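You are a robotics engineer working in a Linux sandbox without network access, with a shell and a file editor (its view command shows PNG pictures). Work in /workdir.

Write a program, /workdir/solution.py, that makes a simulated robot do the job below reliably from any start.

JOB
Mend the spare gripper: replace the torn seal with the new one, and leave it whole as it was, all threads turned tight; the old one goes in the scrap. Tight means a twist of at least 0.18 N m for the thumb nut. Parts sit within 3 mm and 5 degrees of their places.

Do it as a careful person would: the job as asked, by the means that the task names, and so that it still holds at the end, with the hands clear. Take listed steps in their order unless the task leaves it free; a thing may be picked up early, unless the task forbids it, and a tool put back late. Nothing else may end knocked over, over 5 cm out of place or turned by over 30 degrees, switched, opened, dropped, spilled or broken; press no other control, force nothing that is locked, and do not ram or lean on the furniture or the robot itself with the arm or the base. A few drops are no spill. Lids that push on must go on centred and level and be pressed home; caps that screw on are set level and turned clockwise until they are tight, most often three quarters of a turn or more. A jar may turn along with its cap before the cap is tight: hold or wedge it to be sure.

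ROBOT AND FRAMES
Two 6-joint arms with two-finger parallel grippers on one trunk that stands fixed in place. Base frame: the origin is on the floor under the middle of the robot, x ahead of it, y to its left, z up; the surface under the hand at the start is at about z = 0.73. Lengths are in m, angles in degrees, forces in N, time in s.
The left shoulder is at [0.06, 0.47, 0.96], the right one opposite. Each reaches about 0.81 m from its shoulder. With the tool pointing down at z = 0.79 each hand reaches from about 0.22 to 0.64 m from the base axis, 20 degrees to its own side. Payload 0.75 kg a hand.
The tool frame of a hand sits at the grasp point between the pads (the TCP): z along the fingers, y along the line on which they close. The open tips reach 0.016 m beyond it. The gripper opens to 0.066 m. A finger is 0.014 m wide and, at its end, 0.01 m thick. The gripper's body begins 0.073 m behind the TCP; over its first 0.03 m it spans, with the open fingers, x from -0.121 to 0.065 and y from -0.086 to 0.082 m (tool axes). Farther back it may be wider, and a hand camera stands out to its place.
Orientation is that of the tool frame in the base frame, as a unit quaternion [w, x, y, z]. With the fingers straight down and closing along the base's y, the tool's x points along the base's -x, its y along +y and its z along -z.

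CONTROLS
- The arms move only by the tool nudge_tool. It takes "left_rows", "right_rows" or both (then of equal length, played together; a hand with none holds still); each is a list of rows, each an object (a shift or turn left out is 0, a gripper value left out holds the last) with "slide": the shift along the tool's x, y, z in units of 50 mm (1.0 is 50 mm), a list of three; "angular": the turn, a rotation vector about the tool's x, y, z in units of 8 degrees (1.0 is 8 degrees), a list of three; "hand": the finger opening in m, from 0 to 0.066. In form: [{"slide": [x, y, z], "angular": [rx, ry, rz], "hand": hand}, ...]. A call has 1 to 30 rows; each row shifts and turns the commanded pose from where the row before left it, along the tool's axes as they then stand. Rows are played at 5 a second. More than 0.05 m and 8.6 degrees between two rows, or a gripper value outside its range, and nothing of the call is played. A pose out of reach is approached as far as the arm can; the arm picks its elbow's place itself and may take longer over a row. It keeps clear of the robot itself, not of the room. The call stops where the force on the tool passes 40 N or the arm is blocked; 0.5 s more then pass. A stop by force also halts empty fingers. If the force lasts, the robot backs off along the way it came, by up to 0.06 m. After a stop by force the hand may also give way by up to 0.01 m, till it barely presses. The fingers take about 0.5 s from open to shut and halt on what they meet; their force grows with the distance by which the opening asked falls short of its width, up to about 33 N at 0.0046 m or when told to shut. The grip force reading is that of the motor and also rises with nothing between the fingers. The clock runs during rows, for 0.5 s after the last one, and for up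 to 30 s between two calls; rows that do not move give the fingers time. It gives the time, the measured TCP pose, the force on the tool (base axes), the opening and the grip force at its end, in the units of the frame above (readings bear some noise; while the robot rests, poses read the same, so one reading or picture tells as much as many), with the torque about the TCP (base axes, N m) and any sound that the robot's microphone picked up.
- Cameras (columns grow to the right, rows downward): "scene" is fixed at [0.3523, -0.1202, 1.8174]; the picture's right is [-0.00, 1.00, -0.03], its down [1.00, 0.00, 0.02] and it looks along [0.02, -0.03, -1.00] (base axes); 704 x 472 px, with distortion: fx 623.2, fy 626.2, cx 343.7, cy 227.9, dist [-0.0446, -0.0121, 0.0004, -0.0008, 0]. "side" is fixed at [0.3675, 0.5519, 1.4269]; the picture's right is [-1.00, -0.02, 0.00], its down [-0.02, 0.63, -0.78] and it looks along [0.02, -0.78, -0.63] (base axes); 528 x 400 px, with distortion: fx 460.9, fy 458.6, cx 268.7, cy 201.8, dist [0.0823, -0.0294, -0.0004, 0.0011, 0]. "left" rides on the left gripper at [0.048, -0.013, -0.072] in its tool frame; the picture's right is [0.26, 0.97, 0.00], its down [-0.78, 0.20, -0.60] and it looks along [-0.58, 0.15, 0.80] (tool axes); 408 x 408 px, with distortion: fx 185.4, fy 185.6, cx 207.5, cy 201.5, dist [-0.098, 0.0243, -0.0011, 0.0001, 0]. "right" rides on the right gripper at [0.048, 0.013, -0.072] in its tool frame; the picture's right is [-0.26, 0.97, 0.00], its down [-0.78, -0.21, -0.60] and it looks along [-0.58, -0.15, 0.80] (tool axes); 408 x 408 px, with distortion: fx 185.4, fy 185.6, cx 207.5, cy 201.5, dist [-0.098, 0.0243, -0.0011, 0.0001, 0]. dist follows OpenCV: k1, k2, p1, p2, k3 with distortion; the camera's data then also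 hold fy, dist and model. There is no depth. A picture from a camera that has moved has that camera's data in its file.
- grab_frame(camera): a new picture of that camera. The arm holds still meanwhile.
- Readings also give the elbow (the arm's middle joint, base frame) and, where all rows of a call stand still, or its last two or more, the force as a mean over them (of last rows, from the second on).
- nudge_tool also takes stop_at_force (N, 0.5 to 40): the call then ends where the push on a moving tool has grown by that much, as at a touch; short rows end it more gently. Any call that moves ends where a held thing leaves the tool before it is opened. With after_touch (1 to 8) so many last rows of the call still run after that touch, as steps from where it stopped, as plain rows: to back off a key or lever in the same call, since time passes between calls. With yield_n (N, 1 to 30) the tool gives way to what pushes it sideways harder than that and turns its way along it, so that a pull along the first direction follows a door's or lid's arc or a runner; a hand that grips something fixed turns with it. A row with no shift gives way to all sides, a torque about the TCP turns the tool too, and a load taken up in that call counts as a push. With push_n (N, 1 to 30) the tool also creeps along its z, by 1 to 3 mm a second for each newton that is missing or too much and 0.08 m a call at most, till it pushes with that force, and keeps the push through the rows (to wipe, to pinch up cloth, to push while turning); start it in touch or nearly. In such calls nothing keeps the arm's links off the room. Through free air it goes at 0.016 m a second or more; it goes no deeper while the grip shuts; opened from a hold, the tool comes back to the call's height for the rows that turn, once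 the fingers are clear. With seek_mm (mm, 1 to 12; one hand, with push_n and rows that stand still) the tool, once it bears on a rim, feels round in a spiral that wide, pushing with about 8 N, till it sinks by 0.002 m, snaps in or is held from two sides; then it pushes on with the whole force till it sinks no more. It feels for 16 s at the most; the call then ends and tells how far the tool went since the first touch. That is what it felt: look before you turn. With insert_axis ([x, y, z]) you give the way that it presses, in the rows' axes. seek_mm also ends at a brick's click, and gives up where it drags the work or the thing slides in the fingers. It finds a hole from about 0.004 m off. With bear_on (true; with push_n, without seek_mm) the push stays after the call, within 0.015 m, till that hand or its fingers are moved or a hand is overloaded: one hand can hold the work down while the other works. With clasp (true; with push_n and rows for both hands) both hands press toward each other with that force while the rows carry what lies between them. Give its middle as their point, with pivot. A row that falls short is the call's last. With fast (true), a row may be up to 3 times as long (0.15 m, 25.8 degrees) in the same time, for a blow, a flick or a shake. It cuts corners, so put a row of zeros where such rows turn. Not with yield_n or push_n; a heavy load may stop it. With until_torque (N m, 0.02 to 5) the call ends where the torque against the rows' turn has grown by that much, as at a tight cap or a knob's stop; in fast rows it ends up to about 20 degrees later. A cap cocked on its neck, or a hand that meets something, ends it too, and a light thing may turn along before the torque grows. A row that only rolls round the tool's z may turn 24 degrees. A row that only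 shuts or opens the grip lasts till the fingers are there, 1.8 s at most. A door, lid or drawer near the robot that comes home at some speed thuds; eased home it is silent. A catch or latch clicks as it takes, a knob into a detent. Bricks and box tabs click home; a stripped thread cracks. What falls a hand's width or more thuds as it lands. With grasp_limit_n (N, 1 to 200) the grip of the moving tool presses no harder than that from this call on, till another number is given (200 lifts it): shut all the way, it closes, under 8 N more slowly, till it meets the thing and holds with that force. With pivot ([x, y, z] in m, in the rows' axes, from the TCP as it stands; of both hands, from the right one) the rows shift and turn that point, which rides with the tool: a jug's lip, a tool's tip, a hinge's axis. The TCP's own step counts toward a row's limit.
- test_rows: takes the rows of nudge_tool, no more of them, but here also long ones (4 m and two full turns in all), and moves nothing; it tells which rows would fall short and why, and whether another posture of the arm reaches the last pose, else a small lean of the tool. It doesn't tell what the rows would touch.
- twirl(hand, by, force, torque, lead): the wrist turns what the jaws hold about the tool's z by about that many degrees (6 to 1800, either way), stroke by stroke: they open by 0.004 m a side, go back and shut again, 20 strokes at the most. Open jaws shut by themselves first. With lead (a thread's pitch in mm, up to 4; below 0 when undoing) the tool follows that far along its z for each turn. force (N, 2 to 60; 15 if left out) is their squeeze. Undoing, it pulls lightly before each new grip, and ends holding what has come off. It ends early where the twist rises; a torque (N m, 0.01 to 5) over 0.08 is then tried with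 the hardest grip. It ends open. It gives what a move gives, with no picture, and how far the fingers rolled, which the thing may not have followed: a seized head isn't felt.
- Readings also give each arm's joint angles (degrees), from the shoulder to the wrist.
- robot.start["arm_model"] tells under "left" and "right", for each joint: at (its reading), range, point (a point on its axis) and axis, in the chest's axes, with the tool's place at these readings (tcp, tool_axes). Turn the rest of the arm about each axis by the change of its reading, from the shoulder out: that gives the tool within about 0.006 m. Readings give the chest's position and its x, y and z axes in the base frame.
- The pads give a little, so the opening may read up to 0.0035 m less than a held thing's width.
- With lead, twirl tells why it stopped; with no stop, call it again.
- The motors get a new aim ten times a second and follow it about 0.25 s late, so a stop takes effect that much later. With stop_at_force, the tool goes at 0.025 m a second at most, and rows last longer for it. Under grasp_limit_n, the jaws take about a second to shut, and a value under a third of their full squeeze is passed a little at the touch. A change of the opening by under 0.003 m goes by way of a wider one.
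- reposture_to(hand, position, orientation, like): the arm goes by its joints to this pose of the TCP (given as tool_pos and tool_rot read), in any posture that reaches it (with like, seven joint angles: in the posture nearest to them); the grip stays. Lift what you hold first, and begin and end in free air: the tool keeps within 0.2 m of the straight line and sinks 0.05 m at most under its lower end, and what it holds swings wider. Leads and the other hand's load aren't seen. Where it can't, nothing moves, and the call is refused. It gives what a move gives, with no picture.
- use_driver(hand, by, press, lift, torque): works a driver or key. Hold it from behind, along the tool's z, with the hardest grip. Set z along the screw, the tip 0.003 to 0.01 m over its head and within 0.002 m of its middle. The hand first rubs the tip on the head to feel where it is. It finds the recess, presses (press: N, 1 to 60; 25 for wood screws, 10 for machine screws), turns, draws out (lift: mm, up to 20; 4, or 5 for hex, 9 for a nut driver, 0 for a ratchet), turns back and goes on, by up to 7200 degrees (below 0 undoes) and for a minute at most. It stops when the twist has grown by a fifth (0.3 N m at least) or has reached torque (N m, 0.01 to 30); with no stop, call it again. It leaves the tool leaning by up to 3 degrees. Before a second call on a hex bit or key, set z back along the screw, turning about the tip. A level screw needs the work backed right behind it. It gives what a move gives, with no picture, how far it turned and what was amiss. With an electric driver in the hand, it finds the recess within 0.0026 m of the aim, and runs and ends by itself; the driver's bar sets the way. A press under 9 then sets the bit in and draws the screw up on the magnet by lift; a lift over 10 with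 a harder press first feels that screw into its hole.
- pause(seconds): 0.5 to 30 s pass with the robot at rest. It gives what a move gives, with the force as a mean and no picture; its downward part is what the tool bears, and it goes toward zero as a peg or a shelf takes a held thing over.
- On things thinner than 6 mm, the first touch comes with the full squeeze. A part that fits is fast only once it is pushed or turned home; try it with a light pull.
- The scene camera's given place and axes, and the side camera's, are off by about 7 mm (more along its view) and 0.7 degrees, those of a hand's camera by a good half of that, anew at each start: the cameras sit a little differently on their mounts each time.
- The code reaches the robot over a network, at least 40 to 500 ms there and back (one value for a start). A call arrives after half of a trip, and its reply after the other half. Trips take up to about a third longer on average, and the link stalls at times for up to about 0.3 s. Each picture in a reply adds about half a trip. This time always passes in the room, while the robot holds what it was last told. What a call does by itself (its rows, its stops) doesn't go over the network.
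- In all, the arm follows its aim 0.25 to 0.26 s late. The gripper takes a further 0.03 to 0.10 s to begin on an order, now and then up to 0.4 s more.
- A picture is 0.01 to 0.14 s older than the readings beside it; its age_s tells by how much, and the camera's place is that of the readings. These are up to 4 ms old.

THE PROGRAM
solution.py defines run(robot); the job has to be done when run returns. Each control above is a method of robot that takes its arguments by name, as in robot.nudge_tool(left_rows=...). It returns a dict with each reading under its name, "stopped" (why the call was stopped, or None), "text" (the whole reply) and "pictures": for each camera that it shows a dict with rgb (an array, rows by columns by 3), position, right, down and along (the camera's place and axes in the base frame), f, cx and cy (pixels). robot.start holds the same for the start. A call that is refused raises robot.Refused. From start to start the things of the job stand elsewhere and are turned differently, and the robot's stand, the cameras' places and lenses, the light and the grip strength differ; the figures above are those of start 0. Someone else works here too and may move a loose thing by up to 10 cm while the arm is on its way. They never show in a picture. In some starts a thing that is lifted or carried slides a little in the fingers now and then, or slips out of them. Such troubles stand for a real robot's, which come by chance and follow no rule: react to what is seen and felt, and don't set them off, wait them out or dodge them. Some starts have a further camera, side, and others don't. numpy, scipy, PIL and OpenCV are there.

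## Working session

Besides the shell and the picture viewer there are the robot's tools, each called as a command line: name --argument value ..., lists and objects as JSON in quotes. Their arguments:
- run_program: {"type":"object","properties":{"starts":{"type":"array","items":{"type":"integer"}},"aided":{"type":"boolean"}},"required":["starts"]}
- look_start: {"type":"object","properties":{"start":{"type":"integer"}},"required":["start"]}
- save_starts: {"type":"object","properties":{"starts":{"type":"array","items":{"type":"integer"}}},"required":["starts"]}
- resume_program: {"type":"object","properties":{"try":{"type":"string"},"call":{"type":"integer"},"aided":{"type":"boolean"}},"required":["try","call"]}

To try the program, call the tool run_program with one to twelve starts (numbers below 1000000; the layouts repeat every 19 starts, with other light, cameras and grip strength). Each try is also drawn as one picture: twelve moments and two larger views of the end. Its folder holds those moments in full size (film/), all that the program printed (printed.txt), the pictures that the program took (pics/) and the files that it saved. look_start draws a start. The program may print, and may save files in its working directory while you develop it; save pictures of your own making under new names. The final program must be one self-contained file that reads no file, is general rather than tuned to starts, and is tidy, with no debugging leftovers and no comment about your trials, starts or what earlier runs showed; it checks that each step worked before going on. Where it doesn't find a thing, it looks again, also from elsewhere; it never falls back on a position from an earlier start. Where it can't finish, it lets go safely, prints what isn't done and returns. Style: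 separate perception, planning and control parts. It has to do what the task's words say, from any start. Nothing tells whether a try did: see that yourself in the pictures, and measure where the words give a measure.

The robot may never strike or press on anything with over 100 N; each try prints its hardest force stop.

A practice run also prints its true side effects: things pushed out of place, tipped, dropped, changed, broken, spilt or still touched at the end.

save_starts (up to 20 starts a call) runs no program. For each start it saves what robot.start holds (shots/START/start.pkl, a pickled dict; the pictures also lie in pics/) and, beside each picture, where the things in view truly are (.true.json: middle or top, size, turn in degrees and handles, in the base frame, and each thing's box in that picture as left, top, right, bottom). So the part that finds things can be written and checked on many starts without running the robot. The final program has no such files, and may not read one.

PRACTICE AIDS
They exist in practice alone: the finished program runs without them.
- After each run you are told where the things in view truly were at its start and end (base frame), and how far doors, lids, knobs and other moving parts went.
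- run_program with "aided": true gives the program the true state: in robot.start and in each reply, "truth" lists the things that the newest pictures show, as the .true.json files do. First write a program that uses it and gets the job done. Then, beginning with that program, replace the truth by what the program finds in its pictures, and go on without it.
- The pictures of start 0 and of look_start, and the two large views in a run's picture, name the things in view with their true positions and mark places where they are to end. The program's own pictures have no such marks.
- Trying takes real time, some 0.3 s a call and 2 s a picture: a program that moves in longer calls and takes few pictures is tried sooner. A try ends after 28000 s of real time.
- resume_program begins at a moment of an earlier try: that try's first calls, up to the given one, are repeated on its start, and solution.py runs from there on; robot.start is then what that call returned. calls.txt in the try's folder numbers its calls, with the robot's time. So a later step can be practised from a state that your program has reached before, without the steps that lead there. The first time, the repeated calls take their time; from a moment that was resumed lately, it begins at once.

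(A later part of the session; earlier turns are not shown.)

run_program --starts '[100,101,102,103,104,105,106,107,108,109,110,111]'

```text
start 100: the program ran to its end; ended at 1005 s after 415 calls; force stops 0; side effects: none; picture: runs/032_start100/film.png
truly, at the start (base frame, m): seal middle [0.558, 0.114, 0.749], turned -92.0 degrees; cover plate middle [0.414, -0.13, 0.856], turned -90.0 degrees; thumb nut middle [0.414, -0.067, 0.869], turned -90.0 degrees; gripper finger middle [0.414, -0.107, 0.901], turned -90.0 degrees; thumb nut middle [0.414, -0.193, 0.869], turned -90.0 degrees; gripper finger middle [0.414, -0.153, 0.901], turned 90.0 degrees; torn seal middle [0.414, -0.13, 0.847], turned -90.0 degrees; scrap top [0.504, -0.4, 0.733], turned -90.0 degrees; seal block middle [0.558, 0.114, 0.737], turned -92.0 degrees
truly, at the end (base frame, m): seal middle [0.413, -0.13, 0.847], turned -90.0 degrees; cover plate middle [0.415, -0.129, 0.856], turned -90.0 degrees; thumb nut middle [0.414, -0.067, 0.869], turned -107.0 degrees; gripper finger middle [0.414, -0.107, 0.901], turned -90.0 degrees; thumb nut middle [0.414, -0.193, 0.869], turned -122.0 degrees; gripper finger middle [0.414, -0.153, 0.901], turned 90.0 degrees; torn seal middle [0.507, -0.398, 0.739], turned -91.0 degrees; scrap top [0.501, -0.399, 0.733], turned -90.0 degrees; garnish board middle [0.349, 0.445, 0.803], turned 0.0 degrees; board block middle [0.349, 0.49, 0.743], turned -90.0 degrees; beaker middle [0.514, 0.445, 0.771], turned 90.0 degrees; scrap tray middle [0.501, -0.399, 0.745], turned -90.0 degrees
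trying again: the new seal lies otherwise than planned
trying again: the jaws met something on their way to the new seal

start 101: the program ran to its end; ended at 1268 s after 492 calls; force stops 1, the hardest at 43 N; side effects: none; picture: runs/032_start101/film.png
truly, at the start (base frame, m): seal middle [0.378, 0.046, 0.749], turned -55.0 degrees; cover plate middle [0.414, -0.13, 0.856], turned -90.0 degrees; thumb nut middle [0.414, -0.067, 0.869], turned -90.0 degrees; gripper finger middle [0.414, -0.107, 0.901], turned -90.0 degrees; thumb nut middle [0.414, -0.193, 0.869], turned -90.0 degrees; gripper finger middle [0.414, -0.153, 0.901], turned 90.0 degrees; torn seal middle [0.414, -0.13, 0.847], turned -90.0 degrees; scrap top [0.504, -0.4, 0.733], turned -90.0 degrees; garnish board middle [0.349, 0.535, 0.803], turned 0.0 degrees; garnish board middle [0.349, 0.49, 0.803], turned 0.0 degrees; beaker middle [0.514, 0.545, 0.771], turned 90.0 degrees; garnish board middle [0.349, 0.445, 0.803], turned 0.0 degrees; board block middle [0.349, 0.49, 0.743], turned -90.0 degrees; beaker middle [0.514, 0.445, 0.771], turned 90.0 degrees; scrap tray middle [0.504, -0.4, 0.745], turned -90.0 degrees; leaflet middle [0.713, 0.79, 0.863], turned -90.0 degrees
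truly, at the end (base frame, m): seal middle [0.415, -0.131, 0.847], turned -90.0 degrees; cover plate middle [0.415, -0.129, 0.856], turned -90.0 degrees; thumb nut middle [0.414, -0.067, 0.869], turned -169.0 degrees; gripper finger middle [0.414, -0.107, 0.901], turned -89.0 degrees; thumb nut middle [0.414, -0.193, 0.869], turned -45.0 degrees; gripper finger middle [0.414, -0.153, 0.901], turned 90.0 degrees; torn seal middle [0.509, -0.401, 0.739], turned -90.0 degrees; scrap top [0.511, -0.4, 0.733], turned -90.0 degrees; garnish board middle [0.349, 0.445, 0.803], turned 0.0 degrees; garnish board middle [0.349, 0.49, 0.803], turned 0.0 degrees; garnish board middle [0.349, 0.535, 0.803], turned 0.0 degrees; board block middle [0.349, 0.49, 0.743], turned -90.0 degrees; beaker middle [0.514, 0.445, 0.771], turned 90.0 degrees; scrap tray middle [0.511, -0.4, 0.745], turned -90.0 degrees; beaker middle [0.514, 0.545, 0.771], turned 90.0 degrees; seal block middle [0.378, 0.045, 0.737], turned -55.0 degrees
trying again: the thumb nut slipped out of the jaws
trying again: the thumb nut slipped out of the jaws
trying again: the thumb nut slipped out of the jaws

start 102: the program ran to its end; ended at 943 s after 387 calls; force stops 0; side effects: none; picture: runs/032_start102/film.png
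truly, at the start (base frame, m): seal middle [0.496, 0.031, 0.749], turned -80.0 degrees; cover plate middle [0.364, -0.13, 0.856], turned -90.0 degrees; thumb nut middle [0.364, -0.067, 0.869], turned -90.0 degrees; gripper finger middle [0.364, -0.107, 0.901], turned -90.0 degrees; thumb nut middle [0.364, -0.193, 0.869], turned -90.0 degrees; gripper finger middle [0.364, -0.153, 0.901], turned 90.0 degrees; torn seal middle [0.364, -0.13, 0.847], turned -90.0 degrees; scrap top [0.454, -0.4, 0.733], turned -90.0 degrees; seal block middle [0.496, 0.031, 0.737], turned -80.0 degrees; scrap tray middle [0.454, -0.4, 0.745], turned -90.0 degrees; leaflet middle [0.663, -0.054, 0.863], turned -91.0 degrees
truly, at the end (base frame, m): seal middle [0.363, -0.13, 0.847], turned -90.0 degrees; cover plate middle [0.364, -0.131, 0.856], turned -90.0 degrees; thumb nut middle [0.364, -0.067, 0.869], turned -74.0 degrees; gripper finger middle [0.364, -0.107, 0.901], turned -89.0 degrees; thumb nut middle [0.364, -0.193, 0.869], turned -88.0 degrees; gripper finger middle [0.364, -0.153, 0.901], turned 91.0 degrees; torn seal middle [0.46, -0.4, 0.739], turned -90.0 degrees; scrap top [0.461, -0.4, 0.733], turned -90.0 degrees; garnish board middle [0.299, 0.445, 0.803], turned 0.0 degrees; beaker middle [0.464, 0.445, 0.771], turned 90.0 degrees; board block middle [0.299, 0.49, 0.743], turned -90.0 degrees; scrap tray middle [0.461, -0.4, 0.745], turned -90.0 degrees; beaker middle [0.464, 0.545, 0.771], turned 90.0 degrees

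start 103: the program ran to its end; ended at 1018 s after 395 calls; force stops 0; side effects: none; picture: runs/032_start103/film.png
truly, at the start (base frame, m): seal middle [0.448, 0.038, 0.749], turned -63.0 degrees; cover plate middle [0.414, -0.13, 0.856], turned -90.0 degrees; thumb nut middle [0.414, -0.067, 0.869], turned -90.0 degrees; gripper finger middle [0.414, -0.107, 0.901], turned -90.0 degrees; thumb nut middle [0.414, -0.193, 0.869], turned -90.0 degrees; gripper finger middle [0.414, -0.153, 0.901], turned 90.0 degrees; torn seal middle [0.414, -0.13, 0.847], turned -90.0 degrees; scrap top [0.389, -0.281, 0.733], turned -21.0 degrees; seal block middle [0.448, 0.038, 0.737], turned -63.0 degrees; scrap tray middle [0.389, -0.281, 0.745], turned -21.0 degrees
truly, at the end (base frame, m): seal middle [0.414, -0.13, 0.847], turned -90.0 degrees; cover plate middle [0.414, -0.13, 0.856], turned -90.0 degrees; thumb nut middle [0.414, -0.067, 0.869], turned 171.0 degrees; gripper finger middle [0.414, -0.107, 0.901], turned -90.0 degrees; thumb nut middle [0.414, -0.193, 0.869], turned 53.0 degrees; gripper finger middle [0.414, -0.153, 0.901], turned 90.0 degrees; torn seal middle [0.405, -0.285, 0.739], turned 161.0 degrees; scrap top [0.394, -0.283, 0.733], turned -16.0 degrees; garnish board middle [0.349, 0.445, 0.803], turned 0.0 degrees; garnish board middle [0.349, 0.49, 0.803], turned 0.0 degrees; garnish board middle [0.349, 0.535, 0.803], turned 0.0 degrees; scrap tray middle [0.394, -0.283, 0.745], turned -16.0 degrees; board block middle [0.349, 0.49, 0.743], turned -90.0 degrees; beaker middle [0.514, 0.445, 0.771], turned 90.0 degrees; beaker middle [0.514, 0.545, 0.771], turned 90.0 degrees

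start 104: the program ran to its end; ended at 915 s after 383 calls; force stops 0; side effects: none; picture: runs/032_start104/film.png
truly, at the start (base frame, m): seal middle [0.362, 0.076, 0.749], turned -78.0 degrees; cover plate middle [0.414, -0.13, 0.856], turned -90.0 degrees; thumb nut middle [0.414, -0.067, 0.869], turned -90.0 degrees; gripper finger middle [0.414, -0.107, 0.901], turned -90.0 degrees; thumb nut middle [0.414, -0.193, 0.869], turned -90.0 degrees; gripper finger middle [0.414, -0.153, 0.901], turned 90.0 degrees; torn seal middle [0.414, -0.13, 0.847], turned -90.0 degrees; scrap top [0.504, -0.4, 0.733], turned -90.0 degrees; seal block middle [0.362, 0.076, 0.737], turned -78.0 degrees; scrap tray middle [0.504, -0.4, 0.745], turned -90.0 degrees; leaflet middle [0.668, -0.014, 0.863], turned -93.0 degrees
truly, at the end (base frame, m): seal middle [0.414, -0.129, 0.847], turned -90.0 degrees; cover plate middle [0.415, -0.129, 0.856], turned -90.0 degrees; thumb nut middle [0.414, -0.067, 0.869], turned -59.0 degrees; gripper finger middle [0.414, -0.107, 0.901], turned -89.0 degrees; thumb nut middle [0.414, -0.193, 0.869], turned -61.0 degrees; gripper finger middle [0.414, -0.153, 0.901], turned 90.0 degrees; torn seal middle [0.511, -0.401, 0.739], turned -90.0 degrees; scrap top [0.511, -0.4, 0.733], turned -90.0 degrees; garnish board middle [0.349, 0.445, 0.803], turned 0.0 degrees; board block middle [0.349, 0.49, 0.743], turned -90.0 degrees; beaker middle [0.514, 0.445, 0.771], turned 90.0 degrees; scrap tray middle [0.511, -0.4, 0.745], turned -90.0 degrees; beaker middle [0.514, 0.545, 0.771], turned 90.0 degrees; seal block middle [0.363, 0.076, 0.737], turned -77.0 degrees

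start 105: the program ran to its end; ended at 989 s after 385 calls; force stops 0; side effects: none; picture: runs/032_start105/film.png
truly, at the start (base frame, m): seal middle [0.369, 0.078, 0.749], turned -100.0 degrees; cover plate middle [0.364, -0.13, 0.856], turned -90.0 degrees; thumb nut middle [0.364, -0.067, 0.869], turned -90.0 degrees; gripper finger middle [0.364, -0.107, 0.901], turned -90.0 degrees; thumb nut middle [0.364, -0.193, 0.869], turned -90.0 degrees; gripper finger middle [0.364, -0.153, 0.901], turned 90.0 degrees; torn seal middle [0.364, -0.13, 0.847], turned -90.0 degrees; scrap top [0.454, -0.4, 0.733], turned -90.0 degrees; seal block middle [0.369, 0.078, 0.737], turned -100.0 degrees; leaflet middle [0.638, -0.073, 0.863], turned -87.0 degrees; scrap tray middle [0.454, -0.4, 0.745], turned -90.0 degrees
truly, at the end (base frame, m): seal middle [0.363, -0.13, 0.847], turned -90.0 degrees; cover plate middle [0.365, -0.129, 0.856], turned -90.0 degrees; thumb nut middle [0.364, -0.067, 0.869], turned -110.0 degrees; gripper finger middle [0.364, -0.107, 0.901], turned -89.0 degrees; thumb nut middle [0.364, -0.193, 0.869], turned -103.0 degrees; gripper finger middle [0.364, -0.153, 0.901], turned 90.0 degrees; torn seal middle [0.462, -0.399, 0.739], turned -90.0 degrees; scrap top [0.451, -0.4, 0.733], turned -90.0 degrees; garnish board middle [0.299, 0.445, 0.803], turned 0.0 degrees; garnish board middle [0.299, 0.49, 0.803], turned 0.0 degrees; beaker middle [0.464, 0.445, 0.771], turned 90.0 degrees; scrap tray middle [0.451, -0.4, 0.745], turned -90.0 degrees; beaker middle [0.464, 0.545, 0.771], turned 90.0 degrees; seal block middle [0.37, 0.078, 0.737], turned -100.0 degrees

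start 106: the program ran to its end; ended at 941 s after 366 calls; force stops 0; side effects: none; picture: runs/032_start106/film.png
truly, at the start (base frame, m): seal middle [0.324, 0.02, 0.749], turned -110.0 degrees; cover plate middle [0.364, -0.13, 0.856], turned -90.0 degrees; thumb nut middle [0.364, -0.067, 0.869], turned -90.0 degrees; gripper finger middle [0.364, -0.107, 0.901], turned -90.0 degrees; thumb nut middle [0.364, -0.193, 0.869], turned -90.0 degrees; gripper finger middle [0.364, -0.153, 0.901], turned 90.0 degrees; torn seal middle [0.364, -0.13, 0.847], turned -90.0 degrees; scrap top [0.454, -0.4, 0.733], turned -90.0 degrees; seal block middle [0.324, 0.02, 0.737], turned -110.0 degrees; scrap tray middle [0.454, -0.4, 0.745], turned -90.0 degrees; leaflet middle [0.636, -0.017, 0.863], turned -83.0 degrees
truly, at the end (base frame, m): seal middle [0.364, -0.131, 0.847], turned -90.0 degrees; cover plate middle [0.363, -0.13, 0.856], turned -90.0 degrees; thumb nut middle [0.364, -0.067, 0.869], turned -86.0 degrees; gripper finger middle [0.364, -0.107, 0.901], turned -91.0 degrees; thumb nut middle [0.364, -0.193, 0.869], turned -71.0 degrees; gripper finger middle [0.364, -0.153, 0.901], turned 90.0 degrees; torn seal middle [0.456, -0.4, 0.739], turned -90.0 degrees; scrap top [0.458, -0.4, 0.733], turned -90.0 degrees; garnish board middle [0.299, 0.445, 0.803], turned 0.0 degrees; garnish board middle [0.299, 0.49, 0.803], turned 0.0 degrees; beaker middle [0.464, 0.445, 0.771], turned 90.0 degrees; board block middle [0.299, 0.49, 0.743], turned -90.0 degrees; scrap tray middle [0.458, -0.4, 0.745], turned -90.0 degrees; beaker middle [0.464, 0.545, 0.771], turned 90.0 degrees

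start 107: the program ran to its end; ended at 958 s after 388 calls; force stops 0; side effects: none; picture: runs/032_start107/film.png
truly, at the start (base frame, m): seal middle [0.354, 0.119, 0.749], turned -78.0 degrees; cover plate middle [0.364, -0.13, 0.856], turned -90.0 degrees; thumb nut middle [0.364, -0.067, 0.869], turned -90.0 degrees; gripper finger middle [0.364, -0.107, 0.901], turned -90.0 degrees; thumb nut middle [0.364, -0.193, 0.869], turned -90.0 degrees; gripper finger middle [0.364, -0.153, 0.901], turned 90.0 degrees; torn seal middle [0.364, -0.13, 0.847], turned -90.0 degrees; scrap top [0.454, -0.4, 0.733], turned -90.0 degrees; seal block middle [0.354, 0.119, 0.737], turned -78.0 degrees; scrap tray middle [0.454, -0.4, 0.745], turned -90.0 degrees; leaflet middle [0.645, -0.199, 0.863], turned -87.0 degrees
truly, at the end (base frame, m): seal middle [0.365, -0.129, 0.847], turned -90.0 degrees; cover plate middle [0.365, -0.13, 0.856], turned -90.0 degrees; thumb nut middle [0.364, -0.067, 0.869], turned -105.0 degrees; gripper finger middle [0.364, -0.107, 0.901], turned -89.0 degrees; thumb nut middle [0.364, -0.193, 0.869], turned -123.0 degrees; gripper finger middle [0.364, -0.153, 0.901], turned 91.0 degrees; torn seal middle [0.462, -0.401, 0.739], turned -90.0 degrees; scrap top [0.467, -0.399, 0.733], turned -90.0 degrees; garnish board middle [0.299, 0.445, 0.803], turned 0.0 degrees; garnish board middle [0.299, 0.49, 0.803], turned 0.0 degrees; garnish board middle [0.299, 0.535, 0.803], turned 0.0 degrees; beaker middle [0.464, 0.445, 0.771], turned 90.0 degrees; board block middle [0.299, 0.49, 0.743], turned -90.0 degrees; scrap tray middle [0.467, -0.399, 0.745], turned -90.0 degrees; beaker middle [0.464, 0.545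, 0.771], turned 90.0 degrees; seal block middle [0.354, 0.119, 0.737], turned -78.0 degrees

start 108: the program ran to its end; ended at 1117 s after 401 calls; force stops 0; side effects: none; picture: runs/032_start108/film.png
truly, at the start (base frame, m): seal middle [0.469, 0.1, 0.749], turned -60.0 degrees; cover plate middle [0.414, -0.13, 0.856], turned -90.0 degrees; thumb nut middle [0.414, -0.067, 0.869], turned -90.0 degrees; gripper finger middle [0.414, -0.107, 0.901], turned -90.0 degrees; thumb nut middle [0.414, -0.193, 0.869], turned -90.0 degrees; gripper finger middle [0.414, -0.153, 0.901], turned 90.0 degrees; torn seal middle [0.414, -0.13, 0.847], turned -90.0 degrees; scrap top [0.504, -0.4, 0.733], turned -90.0 degrees; seal block middle [0.469, 0.1, 0.737], turned -60.0 degrees; scrap tray middle [0.504, -0.4, 0.745], turned -90.0 degrees; leaflet middle [0.698, -0.176, 0.863], turned -96.0 degrees
truly, at the end (base frame, m): seal middle [0.414, -0.13, 0.847], turned -90.0 degrees; cover plate middle [0.413, -0.13, 0.856], turned -90.0 degrees; thumb nut middle [0.414, -0.067, 0.869], turned -73.0 degrees; gripper finger middle [0.414, -0.107, 0.901], turned -89.0 degrees; thumb nut middle [0.414, -0.193, 0.869], turned -62.0 degrees; gripper finger middle [0.414, -0.153, 0.901], turned 90.0 degrees; torn seal middle [0.511, -0.4, 0.739], turned -91.0 degrees; scrap top [0.511, -0.4, 0.733], turned -90.0 degrees; garnish board middle [0.349, 0.445, 0.803], turned 0.0 degrees; garnish board middle [0.349, 0.49, 0.803], turned 0.0 degrees; garnish board middle [0.349, 0.535, 0.803], turned 0.0 degrees; board block middle [0.349, 0.49, 0.743], turned -90.0 degrees; beaker middle [0.514, 0.445, 0.771], turned 90.0 degrees; scrap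 tray middle [0.511, -0.4, 0.745], turned -90.0 degrees; beaker middle [0.514, 0.545, 0.771], turned 90.0 degrees; seal block middle [0.469, 0.1, 0.737], turned -60.0 degrees
trying again: the new seal slipped out of the jaws
trying again: the cover plate is not where it was

start 109: the program ran to its end; ended at 978 s after 377 calls; force stops 0; side effects: none; picture: runs/032_start109/film.png
truly, at the start (base frame, m): seal middle [0.372, 0.09, 0.749], turned -115.0 degrees; cover plate middle [0.414, -0.13, 0.856], turned -90.0 degrees; thumb nut middle [0.414, -0.067, 0.869], turned -90.0 degrees; gripper finger middle [0.414, -0.107, 0.901], turned -90.0 degrees; thumb nut middle [0.414, -0.193, 0.869], turned -90.0 degrees; gripper finger middle [0.414, -0.153, 0.901], turned 90.0 degrees; torn seal middle [0.414, -0.13, 0.847], turned -90.0 degrees; scrap top [0.504, -0.4, 0.733], turned -90.0 degrees; seal block middle [0.372, 0.09, 0.737], turned -115.0 degrees; scrap tray middle [0.504, -0.4, 0.745], turned -90.0 degrees
truly, at the end (base frame, m): seal middle [0.414, -0.13, 0.847], turned -90.0 degrees; cover plate middle [0.413, -0.131, 0.856], turned -90.0 degrees; thumb nut middle [0.414, -0.067, 0.869], turned -104.0 degrees; gripper finger middle [0.414, -0.107, 0.901], turned -90.0 degrees; thumb nut middle [0.414, -0.193, 0.869], turned -144.0 degrees; gripper finger middle [0.414, -0.153, 0.901], turned 91.0 degrees; torn seal middle [0.508, -0.4, 0.739], turned -91.0 degrees; scrap top [0.51, -0.399, 0.733], turned -91.0 degrees; scrap tray middle [0.51, -0.399, 0.745], turned -91.0 degrees; seal block middle [0.372, 0.09, 0.737], turned -115.0 degrees

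start 110: the program ran to its end; ended at 1007 s after 418 calls; force stops 0; side effects: none; picture: runs/032_start110/film.png
truly, at the start (base frame, m): seal middle [0.373, 0.084, 0.749], turned -66.0 degrees; cover plate middle [0.414, -0.13, 0.856], turned -90.0 degrees; thumb nut middle [0.414, -0.067, 0.869], turned -90.0 degrees; gripper finger middle [0.414, -0.107, 0.901], turned -90.0 degrees; thumb nut middle [0.414, -0.193, 0.869], turned -90.0 degrees; gripper finger middle [0.414, -0.153, 0.901], turned 90.0 degrees; torn seal middle [0.414, -0.13, 0.847], turned -90.0 degrees; scrap top [0.504, -0.4, 0.733], turned -90.0 degrees; seal block middle [0.373, 0.084, 0.737], turned -66.0 degrees; leaflet middle [0.682, -0.028, 0.863], turned -92.0 degrees
truly, at the end (base frame, m): seal middle [0.415, -0.129, 0.847], turned -90.0 degrees; cover plate middle [0.414, -0.13, 0.856], turned -90.0 degrees; thumb nut middle [0.414, -0.067, 0.869], turned -74.0 degrees; gripper finger middle [0.414, -0.107, 0.901], turned -90.0 degrees; thumb nut middle [0.414, -0.193, 0.869], turned -86.0 degrees; gripper finger middle [0.414, -0.153, 0.901], turned 90.0 degrees; torn seal middle [0.507, -0.4, 0.739], turned -91.0 degrees; scrap top [0.511, -0.399, 0.733], turned -90.0 degrees; beaker middle [0.514, 0.445, 0.771], turned 90.0 degrees; scrap tray middle [0.511, -0.399, 0.745], turned -90.0 degrees; seal block middle [0.372, 0.084, 0.737], turned -67.0 degrees
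trying again: the scrap tray is not where it was

start 111: the program ran to its end; ended at 957 s after 373 calls; force stops 0; side effects: none; picture: runs/032_start111/film.png
truly, at the start (base frame, m): seal middle [0.509, 0.111, 0.749], turned -89.0 degrees; cover plate middle [0.414, -0.13, 0.856], turned -90.0 degrees; thumb nut middle [0.414, -0.067, 0.869], turned -90.0 degrees; gripper finger middle [0.414, -0.107, 0.901], turned -90.0 degrees; thumb nut middle [0.414, -0.193, 0.869], turned -90.0 degrees; gripper finger middle [0.414, -0.153, 0.901], turned 90.0 degrees; torn seal middle [0.414, -0.13, 0.847], turned -90.0 degrees; scrap top [0.504, -0.4, 0.733], turned -90.0 degrees; seal block middle [0.509, 0.111, 0.737], turned -89.0 degrees; scrap tray middle [0.504, -0.4, 0.745], turned -90.0 degrees; leaflet middle [0.716, -0.101, 0.863], turned -87.0 degrees
truly, at the end (base frame, m): seal middle [0.414, -0.13, 0.847], turned -90.0 degrees; cover plate middle [0.415, -0.129, 0.856], turned -90.0 degrees; thumb nut middle [0.414, -0.067, 0.869], turned -80.0 degrees; gripper finger middle [0.414, -0.107, 0.901], turned -90.0 degrees; thumb nut middle [0.414, -0.193, 0.869], turned -48.0 degrees; gripper finger middle [0.414, -0.153, 0.901], turned 90.0 degrees; torn seal middle [0.506, -0.401, 0.739], turned -91.0 degrees; scrap top [0.508, -0.4, 0.733], turned -90.0 degrees; board block middle [0.349, 0.49, 0.743], turned -90.0 degrees; beaker middle [0.514, 0.445, 0.771], turned 90.0 degrees; scrap tray middle [0.508, -0.4, 0.745], turned -90.0 degrees; seal block middle [0.508, 0.111, 0.737], turned -89.0 degrees
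```

View /workdir/runs/032_start101/film.png

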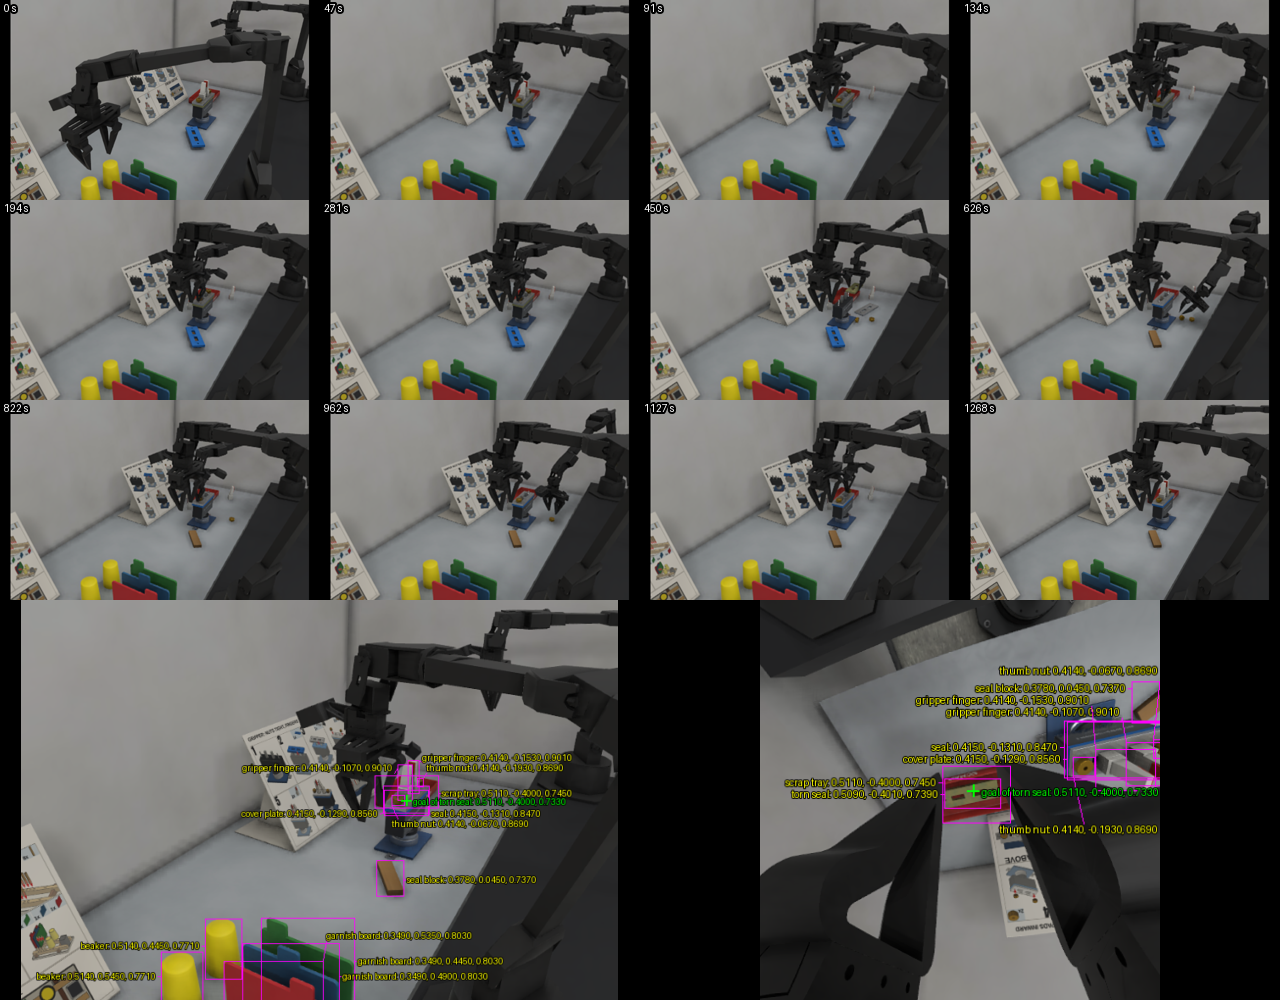

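```bash
cd /workdir; cp solution.py tmp/solution_032.py; for s in 100 101 108 110; do echo == $s; grep -n -B7 -A6 ">>>" runs/032_start$s/dev.txt | cut -c1-200; done | head -150
```

```text
== 100
123- 165  391   locate p20 scrap tray (503.5 -392.5 -1.4 yaw 0 tilt 0) m0.98/n92 [-3.1 0.2 0.7 | 0.0 0.0 0.5] 
124- 165  391 CHECKPOINT 06
125- 165  391 BRING new seal seat
126- 165  391  plan left  cost 0.67 from (566.2 127.5 11.9 yaw 0 tilt 0) tool (566.2 139.7 24.2 yaw 90 lean 10) to (300.0 10.0 2.5 yaw 0 tilt 0) tool (300.0 22.2 14.8 yaw 90 lean 10) 0.5s
127- 166  396   went right (300.6 -353.3 318.8 yaw -0 lean 0) miss [ 0.58 -0.83 -1.16] F [0.1 0.9 0.2]
128- 167  401   went left (566.7 148.2 78.0 yaw 91 lean 10) miss [ 0.53 -1.01 -0.34] F [ 7.2 -4.1 -0.7]
129- 168  401   locate p21 new seal (554.5 117.1 12.1 yaw -1 tilt 0) m0.91/n316 [-11.8 -10.4 0.2 | 0.0 0.0 -1.7] 
130: 168  401 >>> trying again: the new seal lies otherwise than planned
131- 168  401  plan left  cost 0.67 from (554.5 117.1 12.1 yaw -1 tilt 0) tool (554.6 119.2 24.4 yaw -91 lean 10) to (300.0 10.0 2.7 yaw 0 tilt 0) tool (300.0 12.2 15.0 yaw -90 lean 10) 0.7s
132- 170  410   went left (557.8 128.0 85.8 yaw -92 lean 10) miss [ 3.   -1.09  5.54] F [ 4.3 -3.9  0.6]
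133- 171  410   locate p22 new seal (554.8 117.7 12.3 yaw -2 tilt 3) m0.80/n334 [0.3 0.7 0.2 | 0.6 2.6 -0.1] 
134- 175  418   settle False 2 miss [4.3 -2.1 9.1 | -0.2 -0.6 -0.1]
135: 175  418 >>> trying again: the jaws met something on their way to the new seal
136- 177  422  plan left  cost 0.88 from (554.8 117.7 12.3 yaw -2 tilt 3) tool (555.9 139.8 24.8 yaw -91 lean 10) to (300.0 10.0 2.7 yaw -30 tilt 0) tool (311.1 29.2 15.0 yaw -120 lean 10) 0.8s
137- 178  425   went left (558.7 148.0 79.5 yaw -92 lean 10) miss [ 0.15 -0.31  2.14] F [-7.4  4.4  0. ]
138- 179  425   locate p23 new seal (554.9 117.0 12.1 yaw -2 tilt 2) m0.87/n346 [0.1 -0.7 -0.2 | -0.1 -0.5 -0.1] 
139- 181  429   settle True 1 miss [-0.7 0.3 -2.4 | 0.1 0.2 0.2]
140- 184  434   settle False 2 miss [0.7 -0.3 3.0 | -0.6 0.1 0.4]
141- 185  436   grip 0.0 tool (557.1 138.4 27.5 yaw -91 lean 11) part  F [10.4 -6.5  2. ] w 53.4
== 101
55-  72  179   grip 0.0 tool (419.6 -63.4 156.3 yaw -106 lean 1) part  F [1.7 3.3 1.3] w 24.1
56-  73  183   roll -310 q5 -155 twist 0.008 (420.5 -63.5 156.6 yaw -157 lean 1) F [4.1 4.4 4.1] w 24.1
57-  75  186   settle True 1 miss [-0.2 -0.6 -0.1 | -0.6 0.7 0.5]
58-  77  191   grip 0.0 tool (419.4 -64.5 154.2 yaw -107 lean 1) part  F [2.7 2.6 0.1] w 24.6
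59-  78  194   roll -310 q5 -155 twist -0.005 (419.2 -64.1 154.3 yaw -157 lean 1) F [ 2.1  3.2 -0.5] w 24.6
60-  79  196   sink -8.0 tool (420.5 -63.6 163.5 yaw -157 lean 1) part  F [ 3.2  1.9 -2. ] w 24.2
61-  81  200   ! stopped in row 5 (right hand): the held thing left the tool; the commanded pose is now the measured one None
62:  81  200 >>> trying again: the thumb nut slipped out of the jaws
63-  85  213   went right (419.1 -60.8 202.1 yaw 0 lean 0) miss [-0.58  0.18  3.96] F [ 0.5  0.  -0.7]
64-  86  213   search p13 thumb nut (False,) (420.2 -64.5 135.3 yaw 0 tilt 0) m0.89/n53 m0.87/n53 m0.54/n72  1.5s
65-  86  213  plan right  cost 0.19 from (419.8 -64.0 135.3 yaw 0 tilt 0) tool (419.8 -64.0 153.3 yaw -90 lean 0) to (290.0 -210.0 -1.9 yaw 0 tilt 0) tool (290.0 -210.0 16.1 yaw -90 lean 0) 1.1s
66-  87  220   went right (420.1 -63.9 197.9 yaw -90 lean 0) miss [0.28 0.08 0.63] F [ 1.5  1.1 -0.1]
67-  88  220   stand p14 right True m0.87/n542 innov [-0.2 -0.3 0.1 | 0.1 -0.0 0.0] 0.0s
68-  88  220   locate p14 thumb nut (420.0 -63.9 135.5 yaw 0 tilt 0) m0.83/n54 [0.1 -0.0 0.0 | 0.0 0.0 -0.2] 
69-  93  229   grip 0.0 tool (419.7 -63.8 154.6 yaw -107 lean 0) part  F [-2.6 -4.4  0.5] w 24.7
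70-  94  231   ! stopped in row 8 (right hand): the force on the tool passed its limit at 43 N (the readings are from after the stop); the commanded pose is now the measured one None
71-  94  231   roll -310 q5 39 twist 0.027 (399.6 -60.9 152.5 yaw 10 lean 3) F [ 0.7  2.6 -0.3] w 0.1
72-  95  233   sink -8.0 tool (404.6 -61.9 170.9 yaw 10 lean 2) part  F [-0.3  0.3 -1.5] w 0.1
73:  97  242 >>> trying again: the thumb nut slipped out of the jaws
74- 100  251   went right (297.2 -213.7 206.7 yaw -0 lean 1) miss [ 3.22 -1.62  8.41] F [1.4 1.7 0.4]
75- 101  251   search p15 thumb nut (False,) None   0.4s
76- 101  251   search p15 thumb nut (True,) None   0.8s
77- 102  257   went right (293.4 -212.8 195.4 yaw 90 lean 0) miss [-0.53 -0.66 -2.86] F [ 0.4  1.2 -0.6]
78- 103  257   search p16 thumb nut (False,) (420.4 -65.0 135.5 yaw 0 tilt 0) m1.00/n26 m0.93/n25 m0.69/n27  1.4s
79- 103  257  plan right  cost 0.20 from (419.9 -63.9 135.5 yaw 0 tilt 0) tool (419.9 -63.9 153.5 yaw 45 lean 0) to (290.0 -210.0 -1.7 yaw 180 tilt 0) tool (290.0 -210.0 16.3 yaw 90 lean 0) 1.1s
80- 104  263   went right (420.8 -65.4 202.1 yaw 45 lean 0) miss [ 0.82 -1.54  4.68] F [ 1.  -0.2  0.1]
81- 105  263   stand p17 right True m0.76/n610 innov [-0.0 0.3 0.2 | 0.1 -0.0 -0.0] 0.1s
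82- 105  263   locate p17 thumb nut (419.9 -64.1 135.5 yaw 0 tilt 0) m0.96/n53 [0.1 -0.2 0.0 | 0.0 0.0 -0.2] 
83- 110  273   grip 0.0 tool (419.9 -62.4 154.1 yaw -107 lean 0) part  F [-1.7 -1.1  0.3] w 24.6
84- 111  277   roll -310 q5 -155 twist -0.016 (421.1 -63.5 154.4 yaw -158 lean 0) F [-0.5  0.3  0.3] w 24.6
85- 112  279   sink -8.0 tool (421.1 -62.5 160.6 yaw -157 lean 0) part  F [ 0.   0.9 -0.3] w 24.6
86- 114  286   ! stopped in row 19 (right hand): the held thing left the tool; the commanded pose is now the measured one thud
87: 114  286 >>> trying again: the thumb nut slipped out of the jaws
88- 117  295   went right (323.6 -172.4 204.2 yaw -0 lean 1) miss [2.11 2.63 5.89] F [ 1.   1.8 -0.4]
89- 118  295   search p18 thumb nut (False,) (362.5 -159.1 10.5 yaw -90 tilt 90) m0.94/n43 m0.94/n43 m0.91/n44  1.4s
90- 118  295 CHECKPOINT 03
91- 118  295 BRING thumb nut table
92- 118  295  plan right  cost 0.21 from (420.3 -189.9 129.3 yaw 0 tilt 0) tool (420.3 -189.9 148.5 yaw -60 lean 0) to (290.0 -210.0 -1.7 yaw 60 tilt 0) tool (290.0 -210.0 17.5 yaw -30 lean 0) 0.5s
93- 119  301   went right (419.7 -189.4 190.8 yaw -60 lean 0) miss [-0.56  0.49 -0.49] F [-0.1  0.  -0.9]
== 108
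119- 162  435 BRING new seal seat
120- 162  435  plan left  cost 0.43 from (466.5 97.9 10.2 yaw 30 tilt 0) tool (466.5 97.9 22.7 yaw -60 lean 0) to (300.0 10.0 -0.3 yaw 0 tilt 0) tool (300.0 10.0 12.2 yaw -90 lean 0) 0.6s
121- 163  441   went right (300.2 -353.2 319.2 yaw -0 lean 0) miss [ 0.2  -0.61 -0.8 ] F [-0.4 -1.  -0.5]
122- 164  446   went left (465.2 98.8 67.0 yaw -60 lean 0) miss [-1.3   0.94  0.83] F [ 2.1 -1.5 -1. ]
123- 165  446   locate p21 new seal (465.9 95.7 11.7 yaw 30 tilt 0) m0.84/n340 [-1.7 -1.6 1.5 | 0.0 0.0 -0.2] 
124- 168  454   grip 0.0 tool (465.1 95.8 25.7 yaw -60 lean 0) part  F [ 2.3 -1.2  0. ] w 52.7
125- 169  457   ! stopped in row 13 (left hand): the held thing left the tool; the commanded pose is now the measured one None
126: 169  457 >>> trying again: the new seal slipped out of the jaws
127- 172  467   went left (296.6 354.8 331.8 yaw 0 lean 3) miss [-3.37  2.39 11.85] F [-0.9  0.1 -0.8]
128- 173  471   went right (325.0 5.9 198.3 yaw 20 lean 0) miss [ 1.86 -0.55  2.04] F [ 0.7  1.1 -0.2]
129- 174  471   search p22 new seal (False,) (412.7 63.8 -7.4 yaw 22 tilt 2) m0.76/n254 m0.76/n254 m0.30/n302  0.4s
130- 174  471  plan left  cost 0.78 from (412.7 63.8 -2.0 yaw 22 tilt 2) tool (429.5 23.7 15.9 yaw 112 lean 21) to (300.0 10.0 -3.8 yaw 0 tilt 0) tool (300.0 -33.6 13.7 yaw 90 lean 20) 0.5s
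131- 175  478   went right (300.9 -352.3 319.3 yaw 0 lean 0) miss [ 0.92  0.27 -0.69] F [1.2 0.1 0.3]
132- 176  483   went left (422.7 45.7 81.7 yaw 112 lean 21) miss [-0.2  -1.75  0.31] F [ 2.8 -2.3 -0.5]
--
153- 203  547   stand p27 right True m0.90/n418 innov [-0.2 0.6 -0.0 | -0.1 -0.1 0.1] 0.0s
154- 203  547   locate p27 new seal (407.3 -133.2 109.2 yaw -1 tilt 3) m0.87/n296 [-0.2 0.0 0.7 | -0.5 2.5 -0.1] 
155- 203  547 CHECKPOINT 07
156- 203  547 BRING cover plate seat
157- 203  547  plan right final cost 0.13 from (348.0 -329.5 -3.6 yaw -16 tilt 0) tool (345.2 -339.1 12.9 yaw 74 lean 0) to (407.5 -133.2 118.4 yaw -1 tilt 0) tool (407.4 -143.2 134.9 yaw 89 lean 0) 0
158- 204  552   went right (344.6 -338.6 50.8 yaw 74 lean 0) miss [-0.63  0.5  -0.67] F [ 2.2  0.  -1.6]
159- 205  552   locate p28 cover plate None m0.26/n335 expected (348.0 -329.5 -2.1 yaw -16 tilt 0) 
160: 205  552 >>> trying again: the cover plate is not where it was
161- 206  557   went right (348.3 -329.8 196.7 yaw -0 lean 0) miss [ 0.34 -0.37  0.31] F [ 1.3 -0.6 -0.3]
162- 207  557   search p29 cover plate (False,) (377.9 -330.0 -3.8 yaw -16 tilt 0) m0.98/n332 m0.59/n305 m0.59/n305  0.7s
163- 207  557  plan right final cost 0.10 from (377.9 -330.0 -3.6 yaw -16 tilt 0) tool (377.9 -330.0 12.9 yaw -106 lean 0) to (407.5 -133.2 118.4 yaw -1 tilt 0) tool (407.5 -133.2 134.9 yaw -91 lean 0
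164- 208  564   went right (377.5 -330.7 50.8 yaw -106 lean 0) miss [-0.44 -0.7  -0.63] F [ 0.3 -0.4 -1.2]
165- 209  564   locate p30 cover plate (378.5 -331.2 -1.7 yaw -16 tilt 0) m0.95/n335 [0.9 -1.1 2.2 | 0.0 0.0 -0.1] 
166- 212  571   grip 0.0 tool (379.2 -330.8 15.8 yaw -106 lean 0) part  F [1.9 0.7 0.9] w 55.4
== 110
110- 152  361   hold p19 True m0.87/n288 [-0.0 -0.2 0.3 | -0.2 -0.5 -0.2] 
111- 152  361   locate p19 scrap tray (504.0 -397.5 -0.3 yaw -1 tilt 0) m1.00/n20 [-1.7 -1.2 -0.0 | 0.0 0.0 0.0] 
112- 153  364   went right (505.7 -399.4 33.3 yaw -91 lean 0) miss [ 1.58 -1.69 -0.4 ] F [ 2.4 -0.5 -0.7]
113- 155  368   let go (505.7 -398.2 9.1 yaw -1 tilt 0) F [-2.5 -0.9  2.7]
114- 156  369   grip 64.0 tool (506.0 -398.3 21.1 yaw -91 lean 0) part  F [-0.7 -0.7  1.6] w 64.1
115- 158  372   locate p20 torn seal (506.8 -398.3 4.6 yaw -1 tilt 0) m0.83/n326 [1.2 -0.1 -4.5 | 0.0 0.0 -0.1] 
116- 158  372   locate p20 scrap tray None m0.99/n85 expected (504.0 -397.5 -0.2 yaw -1 tilt 0) 
117: 158  372 >>> trying again: the scrap tray is not where it was
118- 159  376   went right (503.8 -398.5 200.8 yaw -0 lean 0) miss [-0.13 -1.03  0.99] F [-0.3  0.3 -0.9]
119- 160  376   search p21 scrap tray (False,) (511.2 -396.2 -0.0 yaw -0 tilt 0) m0.96/n151 m0.54/n147 m0.50/n150  0.4s
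120- 160  376 CHECKPOINT 06
121- 160  376 BRING new seal seat
122- 160  376  plan right final cost 0.28 from (371.7 86.7 13.8 yaw 24 tilt 0) tool (381.6 64.5 25.5 yaw 114 lean 20) to (413.1 -128.3 111.8 yaw -0 tilt 0) tool (413.1 -152.6 123.5 yaw 90 lean 20) 0.0
123- 161  383   went right (390.4 43.8 86.4 yaw 114 lean 20) miss [ 0.22 -1.2   2.23] F [-5.2 -7.3 -1.2]
```

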